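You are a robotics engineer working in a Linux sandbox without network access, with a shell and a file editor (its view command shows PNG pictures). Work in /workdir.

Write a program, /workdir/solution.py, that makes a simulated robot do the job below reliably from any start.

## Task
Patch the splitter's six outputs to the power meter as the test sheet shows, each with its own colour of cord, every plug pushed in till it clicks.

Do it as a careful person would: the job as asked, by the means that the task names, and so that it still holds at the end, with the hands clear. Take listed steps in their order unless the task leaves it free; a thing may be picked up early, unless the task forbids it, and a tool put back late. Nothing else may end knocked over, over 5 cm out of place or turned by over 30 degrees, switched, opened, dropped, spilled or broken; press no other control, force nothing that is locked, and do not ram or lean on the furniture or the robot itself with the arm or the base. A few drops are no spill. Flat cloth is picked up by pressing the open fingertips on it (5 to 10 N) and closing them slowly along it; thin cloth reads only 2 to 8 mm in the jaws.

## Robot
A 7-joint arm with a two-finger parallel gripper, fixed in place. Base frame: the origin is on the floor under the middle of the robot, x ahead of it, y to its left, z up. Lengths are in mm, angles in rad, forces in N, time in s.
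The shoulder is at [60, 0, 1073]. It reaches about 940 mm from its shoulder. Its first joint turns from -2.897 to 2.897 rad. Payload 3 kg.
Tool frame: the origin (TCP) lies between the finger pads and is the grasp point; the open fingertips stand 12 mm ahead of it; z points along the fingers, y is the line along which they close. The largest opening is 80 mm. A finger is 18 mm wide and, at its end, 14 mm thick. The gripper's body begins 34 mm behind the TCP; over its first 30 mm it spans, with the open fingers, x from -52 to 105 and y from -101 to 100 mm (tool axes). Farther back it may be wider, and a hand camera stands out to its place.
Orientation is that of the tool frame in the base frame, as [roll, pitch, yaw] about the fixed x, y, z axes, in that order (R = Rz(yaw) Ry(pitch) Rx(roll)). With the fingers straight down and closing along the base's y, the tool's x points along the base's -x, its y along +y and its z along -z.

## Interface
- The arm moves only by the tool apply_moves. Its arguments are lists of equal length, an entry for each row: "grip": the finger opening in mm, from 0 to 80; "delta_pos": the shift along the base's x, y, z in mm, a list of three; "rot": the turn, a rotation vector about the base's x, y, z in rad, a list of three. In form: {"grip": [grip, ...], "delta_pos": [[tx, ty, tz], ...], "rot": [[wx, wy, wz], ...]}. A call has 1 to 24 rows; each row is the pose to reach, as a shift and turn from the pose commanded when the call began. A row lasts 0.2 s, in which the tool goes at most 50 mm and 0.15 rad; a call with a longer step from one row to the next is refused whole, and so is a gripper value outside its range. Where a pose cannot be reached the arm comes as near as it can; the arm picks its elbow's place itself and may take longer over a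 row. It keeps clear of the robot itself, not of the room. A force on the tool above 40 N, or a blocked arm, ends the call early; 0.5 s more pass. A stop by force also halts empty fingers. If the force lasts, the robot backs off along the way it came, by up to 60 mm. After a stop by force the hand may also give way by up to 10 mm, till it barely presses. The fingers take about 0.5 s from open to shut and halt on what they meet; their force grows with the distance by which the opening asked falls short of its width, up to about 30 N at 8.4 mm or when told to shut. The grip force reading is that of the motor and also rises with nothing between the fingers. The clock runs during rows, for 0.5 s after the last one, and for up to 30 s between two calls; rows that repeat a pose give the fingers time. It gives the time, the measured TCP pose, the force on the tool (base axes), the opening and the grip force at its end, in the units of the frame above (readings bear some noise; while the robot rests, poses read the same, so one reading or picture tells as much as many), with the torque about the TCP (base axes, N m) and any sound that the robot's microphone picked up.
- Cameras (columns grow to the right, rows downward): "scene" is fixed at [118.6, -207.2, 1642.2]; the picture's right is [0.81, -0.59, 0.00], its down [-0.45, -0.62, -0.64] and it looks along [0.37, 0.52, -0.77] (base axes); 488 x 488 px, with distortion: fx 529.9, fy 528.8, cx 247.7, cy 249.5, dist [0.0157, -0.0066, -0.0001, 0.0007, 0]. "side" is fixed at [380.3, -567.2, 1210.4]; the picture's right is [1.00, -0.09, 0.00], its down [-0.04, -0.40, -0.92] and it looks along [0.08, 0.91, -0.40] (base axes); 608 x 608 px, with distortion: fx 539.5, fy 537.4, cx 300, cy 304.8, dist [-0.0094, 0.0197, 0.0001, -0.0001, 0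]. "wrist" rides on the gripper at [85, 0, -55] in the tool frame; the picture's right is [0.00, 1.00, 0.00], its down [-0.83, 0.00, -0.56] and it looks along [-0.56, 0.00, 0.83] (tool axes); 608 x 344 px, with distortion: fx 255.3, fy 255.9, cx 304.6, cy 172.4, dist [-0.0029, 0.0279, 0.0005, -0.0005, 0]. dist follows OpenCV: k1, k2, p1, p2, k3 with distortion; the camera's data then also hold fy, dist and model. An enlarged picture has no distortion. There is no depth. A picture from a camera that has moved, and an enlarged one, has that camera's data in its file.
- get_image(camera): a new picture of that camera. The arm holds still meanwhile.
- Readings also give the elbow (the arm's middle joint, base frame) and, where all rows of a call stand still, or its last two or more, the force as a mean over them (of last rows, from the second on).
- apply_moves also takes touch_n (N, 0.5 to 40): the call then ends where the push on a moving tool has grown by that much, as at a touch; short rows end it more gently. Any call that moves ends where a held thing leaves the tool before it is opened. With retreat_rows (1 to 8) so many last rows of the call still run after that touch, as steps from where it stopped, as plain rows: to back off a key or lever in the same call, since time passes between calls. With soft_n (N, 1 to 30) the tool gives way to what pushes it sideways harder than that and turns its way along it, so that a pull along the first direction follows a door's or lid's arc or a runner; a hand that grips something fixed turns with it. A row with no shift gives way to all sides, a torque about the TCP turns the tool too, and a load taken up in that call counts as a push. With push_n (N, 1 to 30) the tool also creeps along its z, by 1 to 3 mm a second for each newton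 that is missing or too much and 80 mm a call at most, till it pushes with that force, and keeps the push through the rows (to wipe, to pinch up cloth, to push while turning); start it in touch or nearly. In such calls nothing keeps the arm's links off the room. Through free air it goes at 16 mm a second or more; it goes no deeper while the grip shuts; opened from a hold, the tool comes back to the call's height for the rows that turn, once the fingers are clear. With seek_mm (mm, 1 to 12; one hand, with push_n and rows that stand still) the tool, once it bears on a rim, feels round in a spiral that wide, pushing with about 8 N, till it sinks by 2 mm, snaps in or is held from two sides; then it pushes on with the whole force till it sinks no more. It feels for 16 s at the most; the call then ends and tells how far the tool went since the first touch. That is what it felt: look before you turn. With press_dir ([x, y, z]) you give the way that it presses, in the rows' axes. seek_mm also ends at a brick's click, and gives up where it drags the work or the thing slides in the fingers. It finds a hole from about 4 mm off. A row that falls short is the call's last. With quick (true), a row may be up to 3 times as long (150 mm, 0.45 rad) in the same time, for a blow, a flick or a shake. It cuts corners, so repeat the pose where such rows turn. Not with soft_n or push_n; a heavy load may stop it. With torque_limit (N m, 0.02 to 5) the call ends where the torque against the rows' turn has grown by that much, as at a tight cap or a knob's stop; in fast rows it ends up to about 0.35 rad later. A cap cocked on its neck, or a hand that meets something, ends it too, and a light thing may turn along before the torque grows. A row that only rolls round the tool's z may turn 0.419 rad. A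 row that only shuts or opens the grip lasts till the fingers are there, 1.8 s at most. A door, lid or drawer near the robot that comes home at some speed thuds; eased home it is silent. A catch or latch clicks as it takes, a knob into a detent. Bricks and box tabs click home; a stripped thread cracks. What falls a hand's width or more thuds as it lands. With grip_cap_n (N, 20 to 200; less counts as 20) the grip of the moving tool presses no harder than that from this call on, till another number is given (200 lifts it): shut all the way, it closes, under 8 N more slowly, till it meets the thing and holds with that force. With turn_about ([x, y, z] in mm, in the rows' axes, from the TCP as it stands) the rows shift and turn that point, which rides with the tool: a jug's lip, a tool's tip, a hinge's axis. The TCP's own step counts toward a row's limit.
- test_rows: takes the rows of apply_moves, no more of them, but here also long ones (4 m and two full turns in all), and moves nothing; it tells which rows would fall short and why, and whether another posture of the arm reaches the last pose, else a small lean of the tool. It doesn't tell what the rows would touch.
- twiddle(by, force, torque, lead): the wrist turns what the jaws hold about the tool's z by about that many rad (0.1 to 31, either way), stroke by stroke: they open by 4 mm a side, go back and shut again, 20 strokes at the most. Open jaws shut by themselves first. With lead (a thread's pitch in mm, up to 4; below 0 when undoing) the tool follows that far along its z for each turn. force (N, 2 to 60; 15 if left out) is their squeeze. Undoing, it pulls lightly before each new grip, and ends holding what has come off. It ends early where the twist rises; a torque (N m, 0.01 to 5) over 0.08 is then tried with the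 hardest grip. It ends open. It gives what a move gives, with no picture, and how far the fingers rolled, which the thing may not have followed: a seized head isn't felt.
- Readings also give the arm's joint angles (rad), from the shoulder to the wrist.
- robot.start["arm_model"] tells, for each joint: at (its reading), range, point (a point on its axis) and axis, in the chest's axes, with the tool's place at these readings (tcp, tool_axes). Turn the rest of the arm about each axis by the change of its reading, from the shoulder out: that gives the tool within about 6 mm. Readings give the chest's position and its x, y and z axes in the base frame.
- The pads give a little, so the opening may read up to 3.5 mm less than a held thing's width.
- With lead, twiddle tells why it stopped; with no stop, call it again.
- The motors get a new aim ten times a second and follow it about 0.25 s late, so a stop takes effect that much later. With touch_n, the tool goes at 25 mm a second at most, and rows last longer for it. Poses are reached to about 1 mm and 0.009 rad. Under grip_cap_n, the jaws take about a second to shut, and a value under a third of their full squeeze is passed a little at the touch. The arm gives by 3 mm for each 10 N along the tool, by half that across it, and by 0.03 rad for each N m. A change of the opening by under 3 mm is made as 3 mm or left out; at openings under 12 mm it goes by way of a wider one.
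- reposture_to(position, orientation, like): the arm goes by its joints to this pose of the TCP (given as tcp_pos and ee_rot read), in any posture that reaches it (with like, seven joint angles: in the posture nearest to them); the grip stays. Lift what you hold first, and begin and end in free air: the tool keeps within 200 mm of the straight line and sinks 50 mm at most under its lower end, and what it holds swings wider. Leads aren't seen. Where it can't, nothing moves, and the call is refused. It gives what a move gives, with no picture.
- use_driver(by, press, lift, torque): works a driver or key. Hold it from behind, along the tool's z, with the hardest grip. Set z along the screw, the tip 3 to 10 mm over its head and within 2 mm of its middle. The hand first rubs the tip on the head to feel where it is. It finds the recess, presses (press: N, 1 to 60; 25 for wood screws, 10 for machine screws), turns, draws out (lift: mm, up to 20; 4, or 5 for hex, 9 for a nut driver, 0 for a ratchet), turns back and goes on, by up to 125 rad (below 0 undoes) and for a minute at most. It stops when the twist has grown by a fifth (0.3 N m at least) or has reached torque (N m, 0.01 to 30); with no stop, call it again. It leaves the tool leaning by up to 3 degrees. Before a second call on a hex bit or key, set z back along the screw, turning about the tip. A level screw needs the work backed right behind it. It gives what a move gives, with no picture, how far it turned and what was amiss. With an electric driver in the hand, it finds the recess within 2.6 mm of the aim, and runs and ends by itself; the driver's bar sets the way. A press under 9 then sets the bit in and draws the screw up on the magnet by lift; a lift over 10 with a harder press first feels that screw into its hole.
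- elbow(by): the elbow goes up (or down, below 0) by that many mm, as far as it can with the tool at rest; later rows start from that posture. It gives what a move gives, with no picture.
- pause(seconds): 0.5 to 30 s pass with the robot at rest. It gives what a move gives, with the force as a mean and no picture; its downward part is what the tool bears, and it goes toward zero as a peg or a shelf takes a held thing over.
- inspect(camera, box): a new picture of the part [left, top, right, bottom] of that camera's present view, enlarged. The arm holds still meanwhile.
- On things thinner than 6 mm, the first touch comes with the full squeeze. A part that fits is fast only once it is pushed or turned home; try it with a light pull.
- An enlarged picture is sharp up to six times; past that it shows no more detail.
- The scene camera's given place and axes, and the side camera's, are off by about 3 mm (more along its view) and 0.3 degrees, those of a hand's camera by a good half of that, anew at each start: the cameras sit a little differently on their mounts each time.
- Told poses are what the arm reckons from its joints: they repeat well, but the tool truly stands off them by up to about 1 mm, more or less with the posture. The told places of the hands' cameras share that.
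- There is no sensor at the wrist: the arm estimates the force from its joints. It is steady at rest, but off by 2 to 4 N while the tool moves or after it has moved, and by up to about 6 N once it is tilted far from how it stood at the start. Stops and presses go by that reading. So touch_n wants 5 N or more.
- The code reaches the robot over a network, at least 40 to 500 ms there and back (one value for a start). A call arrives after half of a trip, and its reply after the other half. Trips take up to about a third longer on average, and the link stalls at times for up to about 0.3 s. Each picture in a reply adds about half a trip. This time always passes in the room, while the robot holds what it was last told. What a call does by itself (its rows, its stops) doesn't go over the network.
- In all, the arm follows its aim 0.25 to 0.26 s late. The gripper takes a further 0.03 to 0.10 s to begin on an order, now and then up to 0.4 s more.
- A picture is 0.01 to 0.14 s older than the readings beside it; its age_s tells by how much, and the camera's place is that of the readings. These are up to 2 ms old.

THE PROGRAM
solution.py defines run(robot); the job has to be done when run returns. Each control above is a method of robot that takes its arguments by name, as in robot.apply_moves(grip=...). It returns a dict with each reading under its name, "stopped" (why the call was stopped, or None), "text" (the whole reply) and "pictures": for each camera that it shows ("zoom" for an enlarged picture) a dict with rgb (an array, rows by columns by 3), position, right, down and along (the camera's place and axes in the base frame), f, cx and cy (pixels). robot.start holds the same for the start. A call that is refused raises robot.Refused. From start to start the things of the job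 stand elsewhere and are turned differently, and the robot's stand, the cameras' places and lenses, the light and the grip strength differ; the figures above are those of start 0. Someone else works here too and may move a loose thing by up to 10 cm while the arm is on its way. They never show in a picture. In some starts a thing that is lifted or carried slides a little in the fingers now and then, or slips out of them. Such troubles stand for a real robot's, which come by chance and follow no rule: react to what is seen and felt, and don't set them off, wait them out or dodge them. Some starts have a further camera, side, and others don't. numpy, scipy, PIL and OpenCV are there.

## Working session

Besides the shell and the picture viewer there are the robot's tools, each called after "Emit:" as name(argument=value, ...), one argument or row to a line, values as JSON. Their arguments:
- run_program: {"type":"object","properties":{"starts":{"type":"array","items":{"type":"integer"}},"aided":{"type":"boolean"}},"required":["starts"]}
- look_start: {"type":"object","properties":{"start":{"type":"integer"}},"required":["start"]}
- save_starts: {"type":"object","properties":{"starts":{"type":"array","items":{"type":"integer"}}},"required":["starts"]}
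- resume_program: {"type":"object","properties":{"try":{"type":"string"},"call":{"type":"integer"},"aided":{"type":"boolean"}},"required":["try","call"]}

Start 0 reads:
time: 0.0
tcp_pos: [83.2, 386.7, 1139.0]
ee_rot: [-3.142, 0.0, 3.141]
force: [0.0, 0.0, 0.0]
torque: [0.0, 0.0, 0.0]
grip_width: 80.0
finger_force: 0.1
joint angles: [1.258, -0.553, 0.213, 2.423, 0.117, 1.262, 1.405]
elbow: [14.1, -87.2, 1384.0]
chest position: [0.2, 0.0, 1072.9]
chest axes: [[1.0, 0.0, 0.0], [0.0, 1.0, 0.0], [0.0, 0.0, 1.0]]
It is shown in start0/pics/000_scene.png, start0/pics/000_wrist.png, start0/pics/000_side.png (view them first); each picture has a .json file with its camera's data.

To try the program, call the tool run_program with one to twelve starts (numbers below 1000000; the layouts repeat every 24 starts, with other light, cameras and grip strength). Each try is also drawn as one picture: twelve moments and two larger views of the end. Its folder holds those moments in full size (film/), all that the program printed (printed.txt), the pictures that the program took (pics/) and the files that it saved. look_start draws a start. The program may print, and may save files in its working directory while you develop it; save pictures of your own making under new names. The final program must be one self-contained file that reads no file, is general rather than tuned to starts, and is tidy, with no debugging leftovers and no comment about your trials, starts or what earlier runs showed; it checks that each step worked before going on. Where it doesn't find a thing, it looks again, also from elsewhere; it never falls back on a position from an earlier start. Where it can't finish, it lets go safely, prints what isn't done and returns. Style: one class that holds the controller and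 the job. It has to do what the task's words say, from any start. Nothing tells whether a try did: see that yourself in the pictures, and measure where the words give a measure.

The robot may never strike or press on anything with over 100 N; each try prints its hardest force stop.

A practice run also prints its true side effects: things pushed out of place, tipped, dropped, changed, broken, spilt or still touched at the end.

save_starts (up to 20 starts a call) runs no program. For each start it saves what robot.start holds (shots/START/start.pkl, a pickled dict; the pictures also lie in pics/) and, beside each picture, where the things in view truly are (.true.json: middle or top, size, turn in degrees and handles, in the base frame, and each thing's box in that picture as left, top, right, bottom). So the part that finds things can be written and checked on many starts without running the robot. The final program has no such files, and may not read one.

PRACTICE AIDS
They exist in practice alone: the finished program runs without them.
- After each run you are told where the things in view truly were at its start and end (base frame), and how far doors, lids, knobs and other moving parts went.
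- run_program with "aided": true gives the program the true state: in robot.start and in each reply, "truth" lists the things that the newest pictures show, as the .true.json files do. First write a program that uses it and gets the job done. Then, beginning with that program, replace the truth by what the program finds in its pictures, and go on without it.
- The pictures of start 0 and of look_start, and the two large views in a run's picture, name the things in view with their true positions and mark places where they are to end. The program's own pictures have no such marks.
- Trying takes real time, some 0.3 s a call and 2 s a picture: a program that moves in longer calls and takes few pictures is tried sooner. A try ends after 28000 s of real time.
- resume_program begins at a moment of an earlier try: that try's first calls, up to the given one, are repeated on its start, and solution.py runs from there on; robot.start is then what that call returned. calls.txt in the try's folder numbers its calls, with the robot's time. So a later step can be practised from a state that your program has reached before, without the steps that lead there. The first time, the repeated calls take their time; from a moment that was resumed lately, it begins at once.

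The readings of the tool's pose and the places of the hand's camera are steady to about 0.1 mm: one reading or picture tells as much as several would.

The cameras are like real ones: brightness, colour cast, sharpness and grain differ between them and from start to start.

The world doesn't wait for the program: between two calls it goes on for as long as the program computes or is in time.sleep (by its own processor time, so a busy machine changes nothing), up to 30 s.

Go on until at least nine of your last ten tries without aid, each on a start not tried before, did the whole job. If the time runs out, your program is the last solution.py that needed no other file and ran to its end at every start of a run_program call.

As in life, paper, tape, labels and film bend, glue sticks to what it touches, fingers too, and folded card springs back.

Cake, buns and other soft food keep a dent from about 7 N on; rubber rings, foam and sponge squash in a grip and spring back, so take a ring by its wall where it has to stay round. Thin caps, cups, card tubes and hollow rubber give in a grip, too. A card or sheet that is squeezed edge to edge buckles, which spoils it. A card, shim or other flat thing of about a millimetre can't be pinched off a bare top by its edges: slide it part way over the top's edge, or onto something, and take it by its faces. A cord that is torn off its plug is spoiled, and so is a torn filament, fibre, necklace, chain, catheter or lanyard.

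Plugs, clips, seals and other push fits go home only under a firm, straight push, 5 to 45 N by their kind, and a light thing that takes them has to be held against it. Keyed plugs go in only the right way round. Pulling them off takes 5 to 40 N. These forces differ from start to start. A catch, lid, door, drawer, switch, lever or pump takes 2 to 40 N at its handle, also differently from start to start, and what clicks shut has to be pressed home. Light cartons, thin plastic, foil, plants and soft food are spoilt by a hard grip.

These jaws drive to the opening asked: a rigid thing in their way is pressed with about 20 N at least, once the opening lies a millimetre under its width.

```bash
cd /workdir; ls -laR . | head -50; cat start0/pics/*.json; nproc; free -g; python3 -c "import cv2, numpy, scipy; print(cv2.__version__, numpy.__version__, scipy.__version__)"
```

```text
.:
total 16
drwxr-xr-x  4 agent agent 4096 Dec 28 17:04 .
drwxr-xr-x 22 root  root  4096 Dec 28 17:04 ..
drwxr-xr-x  2 agent agent 4096 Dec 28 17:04 pics
drwxr-xr-x  3 agent agent 4096 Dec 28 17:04 start0

./pics:
total 8
drwxr-xr-x 2 agent agent 4096 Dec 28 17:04 .
drwxr-xr-x 4 agent agent 4096 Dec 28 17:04 ..

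./start0:
total 12
drwxr-xr-x 3 agent agent 4096 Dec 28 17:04 .
drwxr-xr-x 4 agent agent 4096 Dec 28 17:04 ..
drwxr-xr-x 2 agent agent 4096 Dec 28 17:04 pics

./start0/pics:
total 1172
drwxr-xr-x 2 agent agent   4096 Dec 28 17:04 .
drwxr-xr-x 3 agent agent   4096 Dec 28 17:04 ..
-rw-r--r-- 1 agent agent    275 Jan  1  1970 000_scene.json
-rw-r--r-- 1 agent agent 394473 Jan  1  1970 000_scene.png
-rw-r--r-- 1 agent agent    276 Jan  1  1970 000_side.json
-rw-r--r-- 1 agent agent 487262 Jan  1  1970 000_side.png
-rw-r--r-- 1 agent agent    271 Jan  1  1970 000_wrist.json
-rw-r--r-- 1 agent agent 293905 Jan  1  1970 000_wrist.png
{"position": [118.6, -207.2, 1642.2], "right": [0.8107, -0.5855, 0.0], "down": [-0.4503, -0.6234, -0.6392], "along": [0.3743, 0.5182, -0.769], "f": 529.9, "cx": 247.7, "cy": 249.5, "fy": 528.8, "dist": [0.0157, -0.0066, -0.0001, 0.0007, 0], "model": "radial", "age_s": 0.134}{"position": [380.3, -567.2, 1210.4], "right": [0.9958, -0.0919, 0.0], "down": [-0.0368, -0.3991, -0.9162], "along": [0.0842, 0.9123, -0.4008], "f": 539.5, "cx": 300.0, "cy": 304.8, "fy": 537.4, "dist": [-0.0094, 0.0197, 0.0001, -0.0001, 0], "model": "radial", "age_s": 0.138}{"position": [-2.2, 386.8, 1194.5], "right": [-0.0007, 1.0, 0.0001], "down": [0.8276, 0.0006, 0.5613], "along": [0.5613, 0.0006, -0.8276], "f": 255.3, "cx": 304.6, "cy": 172.4, "fy": 255.9, "dist": [-0.0029, 0.0279, 0.0005, -0.0005, 0], "model": "radial", "age_s": 0.128}2
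               total        used        free      shared  buff/cache   available
Mem:               3           0           3           0           0           3
Swap:              0           0           0
4.12.0 2.3.5 1.16.1
```

View /workdir/start0/pics/000_scene.png

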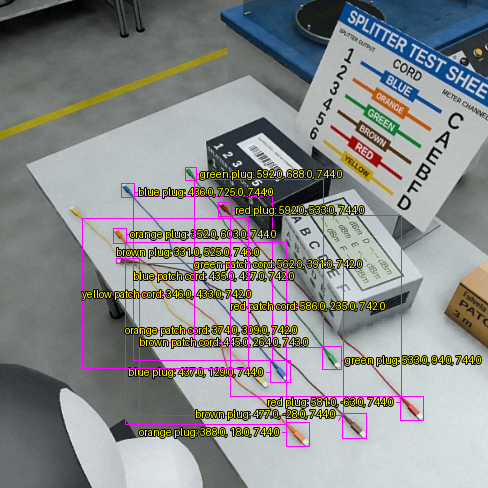

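View /workdir/start0/pics/000_wrist.png

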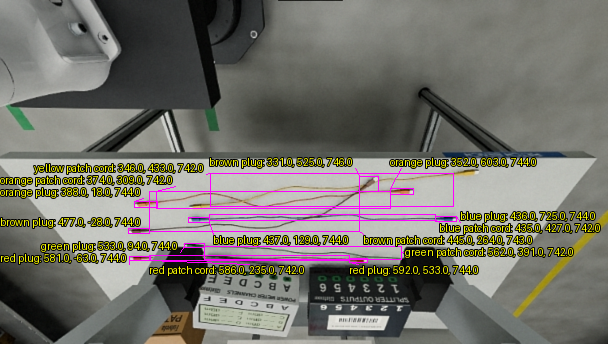

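View /workdir/start0/pics/000_side.png

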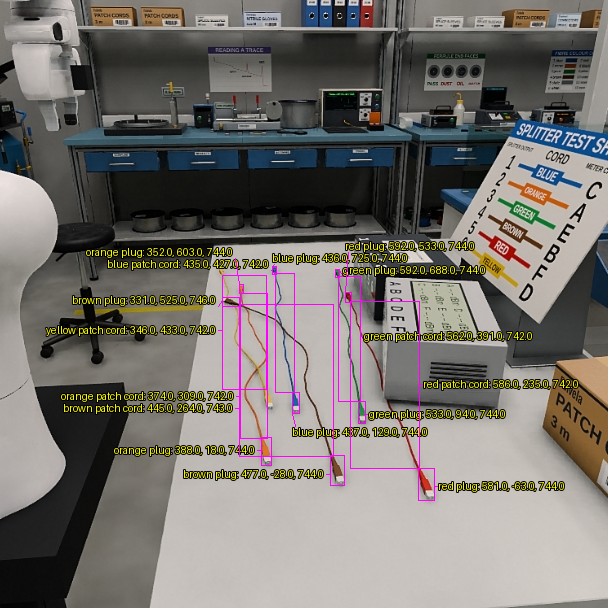

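Emit:
save_starts(
  starts=[0,1,2,3,4,5,6,7,8,9,10,11,12,13,14,15,16,17,18,19],
)

```text
shots/0: start.pkl, pics/000_scene.true.json, pics/000_wrist.true.json, pics/000_side.true.json
shots/1: start.pkl, pics/000_scene.true.json, pics/000_wrist.true.json, pics/000_side.true.json
shots/2: start.pkl, pics/000_scene.true.json, pics/000_wrist.true.json, pics/000_side.true.json
shots/3: start.pkl, pics/000_scene.true.json, pics/000_wrist.true.json, pics/000_side.true.json
shots/4: start.pkl, pics/000_scene.true.json, pics/000_wrist.true.json, pics/000_side.true.json
shots/5: start.pkl, pics/000_scene.true.json, pics/000_wrist.true.json, pics/000_side.true.json
shots/6: start.pkl, pics/000_scene.true.json, pics/000_wrist.true.json, pics/000_side.true.json
shots/7: start.pkl, pics/000_scene.true.json, pics/000_wrist.true.json, pics/000_side.true.json
shots/8: start.pkl, pics/000_scene.true.json, pics/000_wrist.true.json, pics/000_side.true.json
shots/9: start.pkl, pics/000_scene.true.json, pics/000_wrist.true.json, pics/000_side.true.json
shots/10: start.pkl, pics/000_scene.true.json, pics/000_wrist.true.json, pics/000_side.true.json
shots/11: start.pkl, pics/000_scene.true.json, pics/000_wrist.true.json, pics/000_side.true.json
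shots/12: start.pkl, pics/000_scene.true.json, pics/000_wrist.true.json, pics/000_side.true.json
shots/13: start.pkl, pics/000_scene.true.json, pics/000_wrist.true.json, pics/000_side.true.json
shots/14: start.pkl, pics/000_scene.true.json, pics/000_wrist.true.json, pics/000_side.true.json
shots/15: start.pkl, pics/000_scene.true.json, pics/000_wrist.true.json, pics/000_side.true.json
shots/16: start.pkl, pics/000_scene.true.json, pics/000_wrist.true.json, pics/000_side.true.json
shots/17: start.pkl, pics/000_scene.true.json, pics/000_wrist.true.json, pics/000_side.true.json
shots/18: start.pkl, pics/000_scene.true.json, pics/000_wrist.true.json, pics/000_side.true.json
shots/19: start.pkl, pics/000_scene.true.json, pics/000_wrist.true.json, pics/000_side.true.json
```

Emit:
look_start(
  start=1,
)

```text
time: 0.0
tcp_pos: [389.9, 67.6, 1060.9]
ee_rot: [3.142, -0.002, -3.14]
force: [0.0, 0.0, 0.0]
torque: [0.0, 0.0, 0.0]
grip_width: 80.0
finger_force: 0.0
joint angles: [0.337, -0.667, -0.127, 2.714, -0.089, 1.094, 0.276]
elbow: [-60.0, -53.0, 1371.8]
chest position: [0.0, -0.1, 1073.1]
chest axes: [[1.0, 0.0, 0.0], [0.0, 1.0, 0.0], [0.0, 0.0, 1.0]]
pictures: runs/002_start1/pics/000_scene.png, runs/002_start1/pics/000_wrist.png, runs/002_start1/pics/000_side.png
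```

Emit:
save_starts(
  starts=[20,21,22,23,24,25,26,27,28,29,30,31,32,33,34,35,36,37,38,39],
)

```text
shots/20: start.pkl, pics/000_scene.true.json, pics/000_wrist.true.json, pics/000_side.true.json
shots/21: start.pkl, pics/000_scene.true.json, pics/000_wrist.true.json, pics/000_side.true.json
shots/22: start.pkl, pics/000_scene.true.json, pics/000_wrist.true.json, pics/000_side.true.json
shots/23: start.pkl, pics/000_scene.true.json, pics/000_wrist.true.json, pics/000_side.true.json
shots/24: start.pkl, pics/000_scene.true.json, pics/000_wrist.true.json, pics/000_side.true.json
shots/25: start.pkl, pics/000_scene.true.json, pics/000_wrist.true.json, pics/000_side.true.json
shots/26: start.pkl, pics/000_scene.true.json, pics/000_wrist.true.json, pics/000_side.true.json
shots/27: start.pkl, pics/000_scene.true.json, pics/000_wrist.true.json, pics/000_side.true.json
shots/28: start.pkl, pics/000_scene.true.json, pics/000_wrist.true.json, pics/000_side.true.json
shots/29: start.pkl, pics/000_scene.true.json, pics/000_wrist.true.json, pics/000_side.true.json
shots/30: start.pkl, pics/000_scene.true.json, pics/000_wrist.true.json, pics/000_side.true.json
shots/31: start.pkl, pics/000_scene.true.json, pics/000_wrist.true.json, pics/000_side.true.json
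shots/32: start.pkl, pics/000_scene.true.json, pics/000_wrist.true.json, pics/000_side.true.json
shots/33: start.pkl, pics/000_scene.true.json, pics/000_wrist.true.json, pics/000_side.true.json
shots/34: start.pkl, pics/000_scene.true.json, pics/000_wrist.true.json, pics/000_side.true.json
shots/35: start.pkl, pics/000_scene.true.json, pics/000_wrist.true.json, pics/000_side.true.json
shots/36: start.pkl, pics/000_scene.true.json, pics/000_wrist.true.json, pics/000_side.true.json
shots/37: start.pkl, pics/000_scene.true.json, pics/000_wrist.true.json, pics/000_side.true.json
shots/38: start.pkl, pics/000_scene.true.json, pics/000_wrist.true.json, pics/000_side.true.json
shots/39: start.pkl, pics/000_scene.true.json, pics/000_wrist.true.json, pics/000_side.true.json
```

```bash
cd /workdir; ls shots/0 shots/0/pics; for f in shots/0/pics/*.true.json; do echo $f; cat $f; echo; done; python3 -c "
import pickle
d=pickle.load(open('shots/0/start.pkl','rb'))
for k,v in d.items():
    if k=='pictures':
        for c,p in v.items():
            print(c,{a:(b.shape if a=='rgb' else b) for a,b in p.items()})
    else: print(k,v)
"
```

```text
shots/0:
pics
start.pkl

shots/0/pics:
000_scene.json
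000_scene.png
000_scene.true.json
000_side.json
000_side.png
000_side.true.json
000_wrist.json
000_wrist.png
000_wrist.true.json
shots/0/pics/000_scene.true.json
{"time_s": 0.0, "things": [{"name": "blue patch cord", "centre": [435.0, 427.0, 742.0], "corners": [[437.0, 152.0, 744.0], [436.0, 702.0, 744.0], [436.0, 702.0, 744.0], [437.0, 152.0, 744.0]], "top_z": 744.0, "box": [133, 196, 272, 360]}, {"name": "blue plug", "centre": [436.0, 725.0, 744.0], "size": [9.0, 8.0, 50.0], "yaw": 0.0, "tilt": 90, "foot_top_z": [740.0, 748.0], "box": [121, 183, 134, 197]}, {"name": "blue plug", "centre": [437.0, 129.0, 744.0], "size": [9.0, 8.0, 50.0], "yaw": -180.0, "tilt": 90, "foot_top_z": [740.0, 748.0], "box": [270, 360, 290, 382]}, {"name": "orange patch cord", "centre": [374.0, 309.0, 742.0], "corners": [[385.0, 41.0, 744.0], [353.0, 580.0, 744.0], [353.0, 580.0, 744.0], [385.0, 41.0, 744.0]], "top_z": 744.0, "box": [125, 242, 286, 424]}, {"name": "orange plug", "centre": [352.0, 603.0, 744.0], "size": [9.0, 8.0, 50.0], "yaw": 2.0, "tilt": 90, "foot_top_z": [740.0, 748.0], "box": [113, 228, 126, 243]}, {"name": "orange plug", "centre": [388.0, 18.0, 744.0], "size": [9.0, 8.0, 50.0], "yaw": -173.0, "tilt": 90, "foot_top_z": [740.0, 748.0], "box": [286, 422, 309, 446]}, {"name": "green patch cord", "centre": [562.0, 391.0, 742.0], "corners": [[590.0, 664.0, 744.0], [590.0, 664.0, 744.0], [535.0, 117.0, 744.0], [535.0, 117.0, 744.0]], "top_z": 744.0, "box": [194, 179, 323, 347]}, {"name": "green plug", "centre": [592.0, 688.0, 744.0], "size": [9.0, 8.0, 50.0], "yaw": -6.0, "tilt": 90, "foot_top_z": [740.0, 748.0], "box": [185, 167, 196, 180]}, {"name": "green plug", "centre": [533.0, 94.0, 744.0], "size": [9.0, 8.0, 50.0], "yaw": 174.0, "tilt": 90, "foot_top_z": [740.0, 748.0], "box":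 [322, 346, 341, 369]}, {"name": "brown patch cord", "centre": [445.0, 264.0, 743.0], "corners": [[475.0, -5.0, 744.0], [347.0, 508.0, 747.0], [347.0, 508.0, 747.0], [475.0, -5.0, 744.0]], "top_z": 747.0, "box": [139, 263, 343, 415]}, {"name": "brown plug", "centre": [331.0, 525.0, 746.0], "size": [9.0, 8.0, 50.0], "yaw": 45.0, "tilt": 88, "foot_top_z": [740.0, 753.0], "box": [116, 258, 139, 263]}, {"name": "brown plug", "centre": [477.0, -28.0, 744.0], "size": [9.0, 8.0, 50.0], "yaw": -176.0, "tilt": 90, "foot_top_z": [740.0, 748.0], "box": [342, 413, 366, 438]}, {"name": "red patch cord", "centre": [586.0, 235.0, 742.0], "corners": [[581.0, -40.0, 744.0], [592.0, 510.0, 744.0], [592.0, 510.0, 744.0], [581.0, -40.0, 744.0]], "top_z": 744.0, "box": [230, 215, 401, 396]}, {"name": "red plug", "centre": [592.0, 533.0, 744.0], "size": [9.0, 8.0, 50.0], "yaw": -1.0, "tilt": 90, "foot_top_z": [740.0, 748.0], "box": [218, 202, 231, 216]}, {"name": "red plug", "centre": [581.0, -63.0, 744.0], "size": [9.0, 8.0, 50.0], "yaw": 179.0, "tilt": 90, "foot_top_z": [740.0, 748.0], "box": [400, 396, 423, 420]}, {"name": "yellow patch cord", "centre": [346.0, 433.0, 742.0], "corners": [[393.0, 165.0, 744.0], [306.0, 704.0, 744.0], [306.0, 704.0, 744.0], [393.0, 165.0, 744.0]], "top_z": 745.0, "box": [82, 218, 248, 368]}]}
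shots/0/pics/000_side.true.json
{"time_s": 0.0, "things": [{"name": "blue patch cord", "centre": [435.0, 427.0, 742.0], "corners": [[437.0, 152.0, 744.0], [436.0, 702.0, 744.0], [436.0, 702.0, 744.0], [437.0, 152.0, 744.0]], "top_z": 744.0, "box": [275, 273, 294, 392]}, {"name": "blue plug", "centre": [436.0, 725.0, 744.0], "size": [9.0, 8.0, 50.0], "yaw": 0.0, "tilt": 90, "foot_top_z": [740.0, 748.0], "box": [272, 266, 276, 274]}, {"name": "blue plug", "centre": [437.0, 129.0, 744.0], "size": [9.0, 8.0, 50.0], "yaw": -180.0, "tilt": 90, "foot_top_z": [740.0, 748.0], "box": [292, 392, 299, 413]}, {"name": "orange patch cord", "centre": [374.0, 309.0, 742.0], "corners": [[385.0, 41.0, 744.0], [353.0, 580.0, 744.0], [353.0, 580.0, 744.0], [385.0, 41.0, 744.0]], "top_z": 744.0, "box": [240, 293, 267, 438]}, {"name": "orange plug", "centre": [352.0, 603.0, 744.0], "size": [9.0, 8.0, 50.0], "yaw": 2.0, "tilt": 90, "foot_top_z": [740.0, 748.0], "box": [239, 284, 243, 293]}, {"name": "orange plug", "centre": [388.0, 18.0, 744.0], "size": [9.0, 8.0, 50.0], "yaw": -173.0, "tilt": 90, "foot_top_z": [740.0, 748.0], "box": [261, 437, 271, 465]}, {"name": "green patch cord", "centre": [562.0, 391.0, 742.0], "corners": [[590.0, 664.0, 744.0], [590.0, 664.0, 744.0], [535.0, 117.0, 744.0], [535.0, 117.0, 744.0]], "top_z": 744.0, "box": [338, 276, 360, 401]}, {"name": "green plug", "centre": [592.0, 688.0, 744.0], "size": [9.0, 8.0, 50.0], "yaw": -6.0, "tilt": 90, "foot_top_z": [740.0, 748.0], "box": [335, 269, 339, 277]}, {"name": "green plug", "centre": [533.0, 94.0, 744.0], "size": [9.0, 8.0, 50.0], "yaw": 174.0, "tilt": 90, "foot_top_z": [740.0, 748.0], "box": [358, 401, 365, 423]}, {"name": "brown patch cord", "centre": [445.0, 264.0, 743.0], "corners": [[475.0, -5.0, 744.0], [347.0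, 508.0, 747.0], [347.0, 508.0, 747.0], [475.0, -5.0, 744.0]], "top_z": 747.0, "box": [239, 304, 333, 456]}, {"name": "brown plug", "centre": [331.0, 525.0, 746.0], "size": [9.0, 8.0, 50.0], "yaw": 45.0, "tilt": 88, "foot_top_z": [740.0, 753.0], "box": [222, 297, 239, 306]}, {"name": "brown plug", "centre": [477.0, -28.0, 744.0], "size": [9.0, 8.0, 50.0], "yaw": -176.0, "tilt": 90, "foot_top_z": [740.0, 748.0], "box": [330, 455, 344, 485]}, {"name": "red patch cord", "centre": [586.0, 235.0, 742.0], "corners": [[581.0, -40.0, 744.0], [592.0, 510.0, 744.0], [592.0, 510.0, 744.0], [581.0, -40.0, 744.0]], "top_z": 744.0, "box": [350, 301, 419, 468]}, {"name": "red plug", "centre": [592.0, 533.0, 744.0], "size": [9.0, 8.0, 50.0], "yaw": -1.0, "tilt": 90, "foot_top_z": [740.0, 748.0], "box": [345, 292, 351, 302]}, {"name": "red plug", "centre": [581.0, -63.0, 744.0], "size": [9.0, 8.0, 50.0], "yaw": 179.0, "tilt": 90, "foot_top_z": [740.0, 748.0], "box": [418, 468, 434, 500]}, {"name": "yellow patch cord", "centre": [346.0, 433.0, 742.0], "corners": [[393.0, 165.0, 744.0], [306.0, 704.0, 744.0], [306.0, 704.0, 744.0], [393.0, 165.0, 744.0]], "top_z": 745.0, "box": [222, 275, 266, 389]}]}
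shots/0/pics/000_wrist.true.json
{"time_s": 0.0, "things": [{"name": "blue patch cord", "centre": [435.0, 427.0, 742.0], "corners": [[437.0, 152.0, 744.0], [436.0, 702.0, 744.0], [436.0, 702.0, 744.0], [437.0, 152.0, 744.0]], "top_z": 744.0, "box": [209, 214, 435, 220]}, {"name": "blue plug", "centre": [436.0, 725.0, 744.0], "size": [9.0, 8.0, 50.0], "yaw": 0.0, "tilt": 90, "foot_top_z": [740.0, 748.0], "box": [435, 216, 456, 221]}, {"name": "blue plug", "centre": [437.0, 129.0, 744.0], "size": [9.0, 8.0, 50.0], "yaw": -180.0, "tilt": 90, "foot_top_z": [740.0, 748.0], "box": [188, 217, 209, 222]}, {"name": "orange patch cord", "centre": [374.0, 309.0, 742.0], "corners": [[385.0, 41.0, 744.0], [353.0, 580.0, 744.0], [353.0, 580.0, 744.0], [385.0, 41.0, 744.0]], "top_z": 744.0, "box": [156, 191, 390, 208]}, {"name": "orange plug", "centre": [352.0, 603.0, 744.0], "size": [9.0, 8.0, 50.0], "yaw": 2.0, "tilt": 90, "foot_top_z": [740.0, 748.0], "box": [390, 188, 413, 194]}, {"name": "orange plug", "centre": [388.0, 18.0, 744.0], "size": [9.0, 8.0, 50.0], "yaw": -173.0, "tilt": 90, "foot_top_z": [740.0, 748.0], "box": [134, 201, 157, 207]}, {"name": "green patch cord", "centre": [562.0, 391.0, 742.0], "corners": [[590.0, 664.0, 744.0], [590.0, 664.0, 744.0], [535.0, 117.0, 744.0], [535.0, 117.0, 744.0]], "top_z": 744.0, "box": [204, 246, 401, 259]}, {"name": "green plug", "centre": [592.0, 688.0, 744.0], "size": [9.0, 8.0, 50.0], "yaw": -6.0, "tilt": 90, "foot_top_z": [740.0, 748.0]}, {"name": "green plug", "centre": [533.0, 94.0, 744.0], "size": [9.0, 8.0, 50.0], "yaw": 174.0, "tilt": 90, "foot_top_z": [740.0, 748.0], "box": [184, 243, 204, 247]}, {"name": "brown patch cord", "centre": [445.0, 264.0, 743.0], "corners": [[475.0, -5.0, 744.0], [347.0, 508.0, 747.0], [347.0, 508.0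, 747.0], [475.0, -5.0, 744.0]], "top_z": 747.0, "box": [149, 191, 359, 231]}, {"name": "brown plug", "centre": [331.0, 525.0, 746.0], "size": [9.0, 8.0, 50.0], "yaw": 45.0, "tilt": 88, "foot_top_z": [740.0, 753.0], "box": [359, 176, 378, 191]}, {"name": "brown plug", "centre": [477.0, -28.0, 744.0], "size": [9.0, 8.0, 50.0], "yaw": -176.0, "tilt": 90, "foot_top_z": [740.0, 748.0], "box": [128, 228, 149, 233]}, {"name": "red patch cord", "centre": [586.0, 235.0, 742.0], "corners": [[581.0, -40.0, 744.0], [592.0, 510.0, 744.0], [592.0, 510.0, 744.0], [581.0, -40.0, 744.0]], "top_z": 744.0, "box": [149, 255, 349, 260]}, {"name": "red plug", "centre": [592.0, 533.0, 744.0], "size": [9.0, 8.0, 50.0], "yaw": -1.0, "tilt": 90, "foot_top_z": [740.0, 748.0], "box": [349, 258, 367, 262]}, {"name": "red plug", "centre": [581.0, -63.0, 744.0], "size": [9.0, 8.0, 50.0], "yaw": 179.0, "tilt": 90, "foot_top_z": [740.0, 748.0], "box": [129, 256, 150, 260]}, {"name": "yellow patch cord", "centre": [346.0, 433.0, 742.0], "corners": [[393.0, 165.0, 744.0], [306.0, 704.0, 744.0], [306.0, 704.0, 744.0], [393.0, 165.0, 744.0]], "top_z": 745.0, "box": [210, 173, 453, 206]}]}
stopped None
text time: 0.0
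tcp_pos: [83.2, 386.7, 1139.0]
ee_rot: [-3.142, 0.0, 3.141]
force: [0.0, 0.0, 0.0]
torque: [0.0, 0.0, 0.0]
grip_width: 80.0
finger_force: 0.1
joint angles: [1.258, -0.553, 0.213, 2.423, 0.117, 1.262, 1.405]
elbow: [14.1, -87.2, 1384.0]
chest position: [0.2, 0.0, 1072.9]
chest axes: [[1.0, 0.0, 0.0], [0.0, 1.0, 0.0], [0.0, 0.0, 1.0]]
time 0.0
tcp_pos [83.2, 386.7, 1139.0]
ee_rot [-3.142, 0.0, 3.141]
force [0.0, 0.0, 0.0]
torque [0.0, 0.0, 0.0]
grip_width 80.0
finger_force 0.1
joint angles [1.258, -0.553, 0.213, 2.423, 0.117, 1.262, 1.405]
elbow [14.1, -87.2, 1384.0]
chest position [0.2, 0.0, 1072.9]
chest axes [[1.0, 0.0, 0.0], [0.0, 1.0, 0.0], [0.0, 0.0, 1.0]]
scene {'position': array([ 118.6, -207.2, 1642.2]), 'right': array([ 0.8107, -0.5855,  0.    ]), 'down': array([-0.4503, -0.6234, -0.6392]), 'along': array([ 0.3743,  0.5182, -0.769 ]), 'f': 529.9, 'cx': 247.7, 'cy': 249.5, 'fy': 528.8, 'dist': array([ 0.0157, -0.0066, -0.0001,  0.0007,  0.    ]), 'model': 'radial', 'age_s': 0.134, 'rgb': (488, 488, 3)}
wrist {'position': array([  -2.2,  386.8, 1194.5]), 'right': array([-7.e-04,  1.e+00,  1.e-04]), 'down': array([8.276e-01, 6.000e-04, 5.613e-01]), 'along': array([ 5.613e-01,  6.000e-04, -8.276e-01]), 'f': 255.3, 'cx': 304.6, 'cy': 172.4, 'fy': 255.9, 'dist': array([-0.0029,  0.0279,  0.0005, -0.0005,  0.    ]), 'model': 'radial', 'age_s': 0.128, 'rgb': (344, 608, 3)}
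side {'position': array([ 380.3, -567.2, 1210.4]), 'right': array([ 0.9958, -0.0919,  0.    ]), 'down': array([-0.0368, -0.3991, -0.9162]), 'along': array([ 0.0842,  0.9123, -0.4008]), 'f': 539.5, 'cx': 300.0, 'cy': 304.8, 'fy': 537.4, 'dist': array([-0.0094,  0.0197,  0.0001, -0.0001,  0.    ]), 'model': 'radial', 'age_s': 0.138, 'rgb': (608, 608, 3)}
arm_model {'at': [1.25873, -0.55257, 0.21258, 2.42287, 0.11676, 1.26222, 1.40482], 'range': [[-2.86234, 2.86234], [-1.72788, 1.72788], [-2.86234, 2.86234], [0.10472, 3.03687], [-2.86234, 2.86234], [-0.57596, 3.12414], [-3.64774, 2.07694]], 'point': [[60.0, 0.0, 0.0], [60.0, 0.0, 0.0], [9.1, -157.8, 269.0], [13.6, -87.2, 311.3], [68.6, 299.8, 273.1], [68.6, 299.8, 273.1], [83.1, 386.7, 166.1]], 'axis': [[0.0, 0.0, 1.0], [-0.9517, 0.307, 0.0], [-0.1611, -0.4995, 0.8512], [-0.9854, 0.1291, -0.1107], [0.1572, 0.9399, -0.303], [-0.9863, 0.1651, 0.0003], [-0.0002, 0.0007, -1.0]], 'slides': [False, False, False, False, False, False, False], 'tcp': [83.1, 386.8, 66.1], 'tool_axes': [[-1.0, -0.0001, 0.0002], [-0.0001, 1.0, 0.0007], [-0.0002, 0.0007, -1.0]]}
```

```bash
cd /workdir; mkdir -p v; cat > mont.py <<'E'
import sys,cv2,numpy as np
def mont(ims,cols,out=None):
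    h=max(i.shape[0] for i in ims);w=max(i.shape[1] for i in ims)
    rows=(len(ims)+cols-1)//cols
    M=np.zeros((rows*h,cols*w,3),np.uint8)
    for k,i in enumerate(ims):
        M[k//cols*h:k//cols*h+i.shape[0],k%cols*w:k%cols*w+i.shape[1]]=i
    if out: cv2.imwrite(out,M)
    return M
if __name__=='__main__':
    ims=[]
    for f in sys.argv[3:]:
        i=cv2.imread(f); cv2.putText(i,f[-28:],(3,12),0,0.4,(0,255,255),1); ims.append(i)
    mont(ims,int(sys.argv[2]),sys.argv[1])
E
python3 mont.py v/a.png 4 $(for i in $(seq 0 11); do echo shots/$i/pics/000_scene.png; done)
python3 mont.py v/b.png 4 $(for i in $(seq 12 23); do echo shots/$i/pics/000_scene.png; done)
python3 - <<'E'
import pickle,json
for s in range(40):
    d=pickle.load(open(f'shots/{s}/start.pkl','rb'))
    p=d['pictures']
    print(s,d['tcp_pos'],d['ee_rot'],d['chest position'],[(c,p[c]['rgb'].shape[:2],round(p[c]['f']),p[c]['position'].round().tolist()) for c in p])
E
```

```text
0 [83.2, 386.7, 1139.0] [-3.142, 0.0, 3.141] [0.2, 0.0, 1072.9] [('scene', (488, 488), 530, [119.0, -207.0, 1642.0]), ('wrist', (344, 608), 255, [-2.0, 387.0, 1194.0]), ('side', (608, 608), 540, [380.0, -567.0, 1210.0])]
1 [389.9, 67.6, 1060.9] [3.142, -0.002, -3.14] [0.0, -0.1, 1073.1] [('scene', (488, 488), 457, [51.0, 942.0, 1547.0]), ('wrist', (344, 608), 255, [305.0, 68.0, 1116.0]), ('side', (608, 608), 813, [-141.0, 1792.0, 1560.0])]
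2 [372.5, 137.3, 1060.9] [-3.141, 0.0, 3.141] [-0.0, -0.0, 1073.2] [('scene', (488, 488), 659, [-274.0, -1578.0, 2021.0]), ('wrist', (344, 608), 255, [287.0, 137.0, 1116.0]), ('side', (608, 608), 813, [-411.0, 1995.0, 1498.0])]
3 [384.3, 385.4, 1103.9] [-3.141, 0.0, 3.141] [0.1, 0.1, 1073.0] [('scene', (488, 488), 636, [238.0, -802.0, 1642.0]), ('wrist', (344, 608), 255, [299.0, 386.0, 1159.0]), ('side', (608, 608), 586, [71.0, 1074.0, 1114.0])]
4 [341.5, 443.8, 1098.4] [3.14, -0.002, 3.14] [-0.1, 0.1, 1073.1] [('scene', (488, 488), 451, [84.0, 933.0, 1537.0]), ('wrist', (344, 608), 255, [256.0, 444.0, 1154.0]), ('side', (608, 608), 684, [337.0, 1542.0, 1258.0])]
5 [158.6, 353.0, 1035.5] [3.141, 0.0, 3.141] [-0.0, -0.1, 1072.9] [('scene', (488, 488), 463, [249.0, -259.0, 1623.0]), ('wrist', (344, 608), 255, [74.0, 353.0, 1091.0]), ('side', (608, 608), 431, [418.0, 1146.0, 1206.0])]
6 [360.9, 132.9, 1114.3] [-3.141, 0.0, -3.14] [0.1, 0.2, 1073.0] [('scene', (488, 488), 464, [797.0, 587.0, 1560.0]), ('wrist', (344, 608), 255, [276.0, 132.0, 1170.0]), ('side', (608, 608), 486, [-236.0, -377.0, 1318.0])]
7 [383.5, 298.3, 1087.0] [-3.142, 0.0, 3.14] [-0.1, -0.2, 1073.1] [('scene', (488, 488), 426, [280.0, -564.0, 1453.0]), ('wrist', (344, 608), 255, [298.0, 298.0, 1143.0]), ('side', (608, 608), 582, [21.0, 973.0, 1147.0])]
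8 [239.8, 436.0, 1098.7] [3.141, 0.0, -3.141] [-0.1, 0.0, 1072.9] [('scene', (488, 488), 656, [164.0, -502.0, 1924.0]), ('wrist', (344, 608), 255, [155.0, 436.0, 1154.0]), ('side', (608, 608), 728, [95.0, -574.0, 1085.0])]
9 [43.6, 377.3, 1104.0] [3.141, 0.0, -3.14] [0.2, -0.0, 1073.1] [('scene', (488, 488), 406, [458.0, -119.0, 1629.0]), ('wrist', (344, 608), 255, [-42.0, 377.0, 1159.0]), ('side', (608, 608), 813, [779.0, -1054.0, 1431.0])]
10 [446.6, 219.6, 1038.1] [-3.142, 0.0, -3.142] [0.1, -0.0, 1073.1] [('scene', (488, 488), 659, [19.0, 1108.0, 1861.0]), ('wrist', (344, 608), 255, [361.0, 220.0, 1093.0]), ('side', (608, 608), 813, [47.0, 1522.0, 1200.0])]
11 [507.4, -91.6, 1077.0] [3.142, 0.0, -3.141] [-0.1, -0.0, 1073.2] [('scene', (488, 488), 441, [-147.0, -432.0, 1509.0]), ('wrist', (344, 608), 255, [423.0, -92.0, 1132.0]), ('side', (608, 608), 813, [1424.0, 1188.0, 1484.0])]
12 [387.7, 128.2, 1140.3] [-3.138, 0.0, -3.138] [-0.0, 0.1, 1072.9] [('scene', (488, 488), 602, [-710.0, 878.0, 1640.0]), ('wrist', (344, 608), 255, [303.0, 128.0, 1196.0]), ('side', (608, 608), 543, [747.0, -310.0, 1269.0])]
13 [204.8, 520.5, 1099.9] [-3.142, 0.0, 3.141] [-0.2, -0.1, 1073.1] [('scene', (488, 488), 410, [276.0, -172.0, 1684.0]), ('wrist', (344, 608), 255, [119.0, 520.0, 1155.0]), ('side', (608, 608), 456, [451.0, 1217.0, 1232.0])]
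14 [91.0, -402.4, 1074.6] [3.142, 0.0, 3.142] [0.1, -0.0, 1073.1] [('scene', (488, 488), 618, [998.0, -31.0, 1979.0]), ('wrist', (344, 608), 255, [6.0, -402.0, 1130.0]), ('side', (608, 608), 813, [2317.0, 269.0, 1569.0])]
15 [393.8, 20.9, 1108.9] [3.142, 0.0, 3.141] [-0.0, 0.0, 1073.1] [('scene', (488, 488), 472, [172.0, 947.0, 1415.0]), ('wrist', (344, 608), 255, [309.0, 21.0, 1164.0]), ('side', (608, 608), 813, [123.0, -1351.0, 1193.0])]
16 [467.1, 175.0, 1121.1] [-3.142, 0.0, -3.141] [0.0, 0.0, 1073.0] [('scene', (488, 488), 461, [-50.0, 806.0, 1502.0]), ('wrist', (344, 608), 255, [382.0, 175.0, 1177.0]), ('side', (608, 608), 813, [-638.0, 647.0, 1312.0])]
17 [389.5, 130.1, 1094.4] [3.14, 0.0, 3.14] [-0.1, 0.0, 1073.1] [('scene', (488, 488), 659, [167.0, 1024.0, 1726.0]), ('wrist', (344, 608), 255, [304.0, 130.0, 1150.0]), ('side', (608, 608), 778, [-33.0, -930.0, 1172.0])]
18 [149.5, 422.7, 1110.2] [-3.141, 0.0, 3.141] [-0.0, 0.0, 1073.1] [('scene', (488, 488), 659, [-123.0, -858.0, 2127.0]), ('wrist', (344, 608), 255, [65.0, 423.0, 1166.0]), ('side', (608, 608), 646, [-81.0, 1029.0, 1199.0])]
19 [417.7, 155.3, 1097.9] [3.142, -0.002, -3.141] [-0.0, -0.0, 1072.9] [('scene', (488, 488), 659, [-20.0, 1275.0, 1619.0]), ('wrist', (344, 608), 255, [332.0, 156.0, 1153.0]), ('side', (608, 608), 605, [192.0, -556.0, 1230.0])]
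20 [406.9, 300.1, 1086.3] [-3.142, 0.0, -3.14] [-0.0, 0.0, 1073.0] [('scene', (488, 488), 659, [-743.0, 478.0, 2135.0]), ('wrist', (344, 608), 255, [322.0, 300.0, 1142.0]), ('side', (608, 608), 524, [817.0, -380.0, 1207.0])]
21 [83.6, 435.7, 1047.8] [-3.14, 0.0, 3.14] [0.1, 0.0, 1073.0] [('scene', (488, 488), 659, [-108.0, 1044.0, 1837.0]), ('wrist', (344, 608), 255, [-2.0, 436.0, 1103.0]), ('side', (608, 608), 795, [179.0, 1459.0, 1447.0])]
22 [476.4, 101.3, 1042.7] [3.141, 0.0, 3.14] [0.1, 0.2, 1073.0] [('scene', (488, 488), 428, [29.0, -540.0, 1612.0]), ('wrist', (344, 608), 255, [391.0, 102.0, 1098.0]), ('side', (608, 608), 813, [1363.0, 1781.0, 1776.0])]
23 [418.1, -246.1, 1085.1] [-3.141, 0.0, 3.141] [0.1, -0.0, 1073.0] [('scene', (488, 488), 426, [372.0, 704.0, 1615.0]), ('wrist', (344, 608), 255, [333.0, -246.0, 1140.0]), ('side', (608, 608), 557, [553.0, -825.0, 1111.0])]
24 [127.7, 490.0, 1112.4] [3.142, 0.0, -3.141] [-0.0, 0.1, 1072.9] [('scene', (488, 488), 525, [239.0, -312.0, 1599.0]), ('wrist', (344, 608), 255, [43.0, 490.0, 1168.0]), ('side', (608, 608), 813, [-355.0, 1316.0, 1158.0])]
25 [114.6, 356.0, 1119.3] [-3.14, -0.002, 3.14] [0.0, -0.0, 1072.9] [('scene', (488, 488), 496, [67.0, 960.0, 1537.0]), ('wrist', (344, 608), 255, [30.0, 356.0, 1175.0]), ('side', (608, 608), 792, [178.0, 1552.0, 1255.0])]
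26 [393.6, 118.0, 1048.5] [3.138, 0.0, 3.142] [-0.1, -0.1, 1072.9] [('scene', (488, 488), 615, [216.0, -783.0, 1778.0]), ('wrist', (344, 608), 255, [309.0, 118.0, 1104.0]), ('side', (608, 608), 446, [418.0, 1022.0, 1127.0])]
27 [441.4, 154.6, 1034.4] [3.141, 0.0, -3.142] [-0.0, 0.1, 1073.1] [('scene', (488, 488), 659, [-41.0, 1219.0, 2223.0]), ('wrist', (344, 608), 255, [356.0, 154.0, 1090.0]), ('side', (608, 608), 717, [5.0, -540.0, 1086.0])]
28 [162.6, 499.3, 1075.3] [3.142, -0.002, 3.138] [-0.2, -0.0, 1073.1] [('scene', (488, 488), 441, [182.0, 914.0, 1603.0]), ('wrist', (344, 608), 255, [78.0, 500.0, 1131.0]), ('side', (608, 608), 813, [-81.0, 1800.0, 1512.0])]
29 [470.4, 279.5, 1097.7] [-3.142, 0.0, 3.142] [0.1, 0.0, 1073.2] [('scene', (488, 488), 659, [63.0, -684.0, 1612.0]), ('wrist', (344, 608), 255, [386.0, 279.0, 1154.0]), ('side', (608, 608), 676, [278.0, 1503.0, 1148.0])]
30 [273.2, -378.3, 1075.9] [3.141, 0.0, -3.14] [0.1, 0.0, 1073.0] [('scene', (488, 488), 532, [590.0, 639.0, 1542.0]), ('wrist', (344, 608), 255, [188.0, -379.0, 1131.0]), ('side', (608, 608), 520, [-126.0, -639.0, 1233.0])]
31 [428.6, -142.4, 1068.5] [-3.142, 0.0, 3.141] [0.1, 0.1, 1072.9] [('scene', (488, 488), 659, [104.0, 1221.0, 1635.0]), ('wrist', (344, 608), 255, [343.0, -142.0, 1124.0]), ('side', (608, 608), 787, [381.0, -1066.0, 1222.0])]
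32 [476.7, -89.6, 1045.1] [3.14, 0.0, 3.14] [-0.1, 0.2, 1072.9] [('scene', (488, 488), 470, [105.0, 706.0, 1673.0]), ('wrist', (344, 608), 255, [392.0, -90.0, 1100.0]), ('side', (608, 608), 813, [-358.0, 1142.0, 1344.0])]
33 [243.5, 412.5, 1095.5] [3.14, 0.002, -3.138] [0.0, 0.1, 1072.9] [('scene', (488, 488), 425, [496.0, -222.0, 1512.0]), ('wrist', (344, 608), 255, [158.0, 412.0, 1151.0]), ('side', (608, 608), 813, [1129.0, -959.0, 1296.0])]
34 [313.1, 370.4, 1114.5] [-3.14, 0.0, 3.142] [0.1, -0.1, 1073.1] [('scene', (488, 488), 464, [252.0, 927.0, 1633.0]), ('wrist', (344, 608), 255, [228.0, 371.0, 1170.0]), ('side', (608, 608), 813, [31.0, -1139.0, 1561.0])]
35 [357.1, -238.1, 1042.1] [3.141, 0.0, -3.14] [0.0, 0.1, 1073.0] [('scene', (488, 488), 415, [715.0, 414.0, 1669.0]), ('wrist', (344, 608), 255, [272.0, -239.0, 1097.0]), ('side', (608, 608), 705, [1284.0, 830.0, 1349.0])]
36 [201.6, 376.2, 1099.0] [-3.14, 0.0, -3.141] [0.0, -0.2, 1073.0] [('scene', (488, 488), 582, [-661.0, 934.0, 1672.0]), ('wrist', (344, 608), 255, [116.0, 376.0, 1154.0]), ('side', (608, 608), 662, [484.0, -410.0, 1272.0])]
37 [325.3, 455.6, 1070.2] [3.142, 0.0, 3.142] [-0.1, -0.0, 1072.9] [('scene', (488, 488), 465, [85.0, -247.0, 1542.0]), ('wrist', (344, 608), 255, [240.0, 456.0, 1126.0]), ('side', (608, 608), 731, [187.0, 1487.0, 1426.0])]
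38 [16.1, -537.2, 1086.4] [-3.142, 0.0, 3.14] [-0.0, 0.2, 1073.0] [('scene', (488, 488), 642, [1070.0, -76.0, 1944.0]), ('wrist', (344, 608), 255, [-69.0, -537.0, 1142.0]), ('side', (608, 608), 682, [-434.0, 72.0, 1084.0])]
39 [494.8, 228.9, 1087.9] [-3.141, 0.0, 3.142] [0.3, -0.0, 1072.9] [('scene', (488, 488), 648, [89.0, 1151.0, 1717.0]), ('wrist', (344, 608), 255, [410.0, 229.0, 1143.0]), ('side', (608, 608), 744, [260.0, 1475.0, 1142.0])]
```

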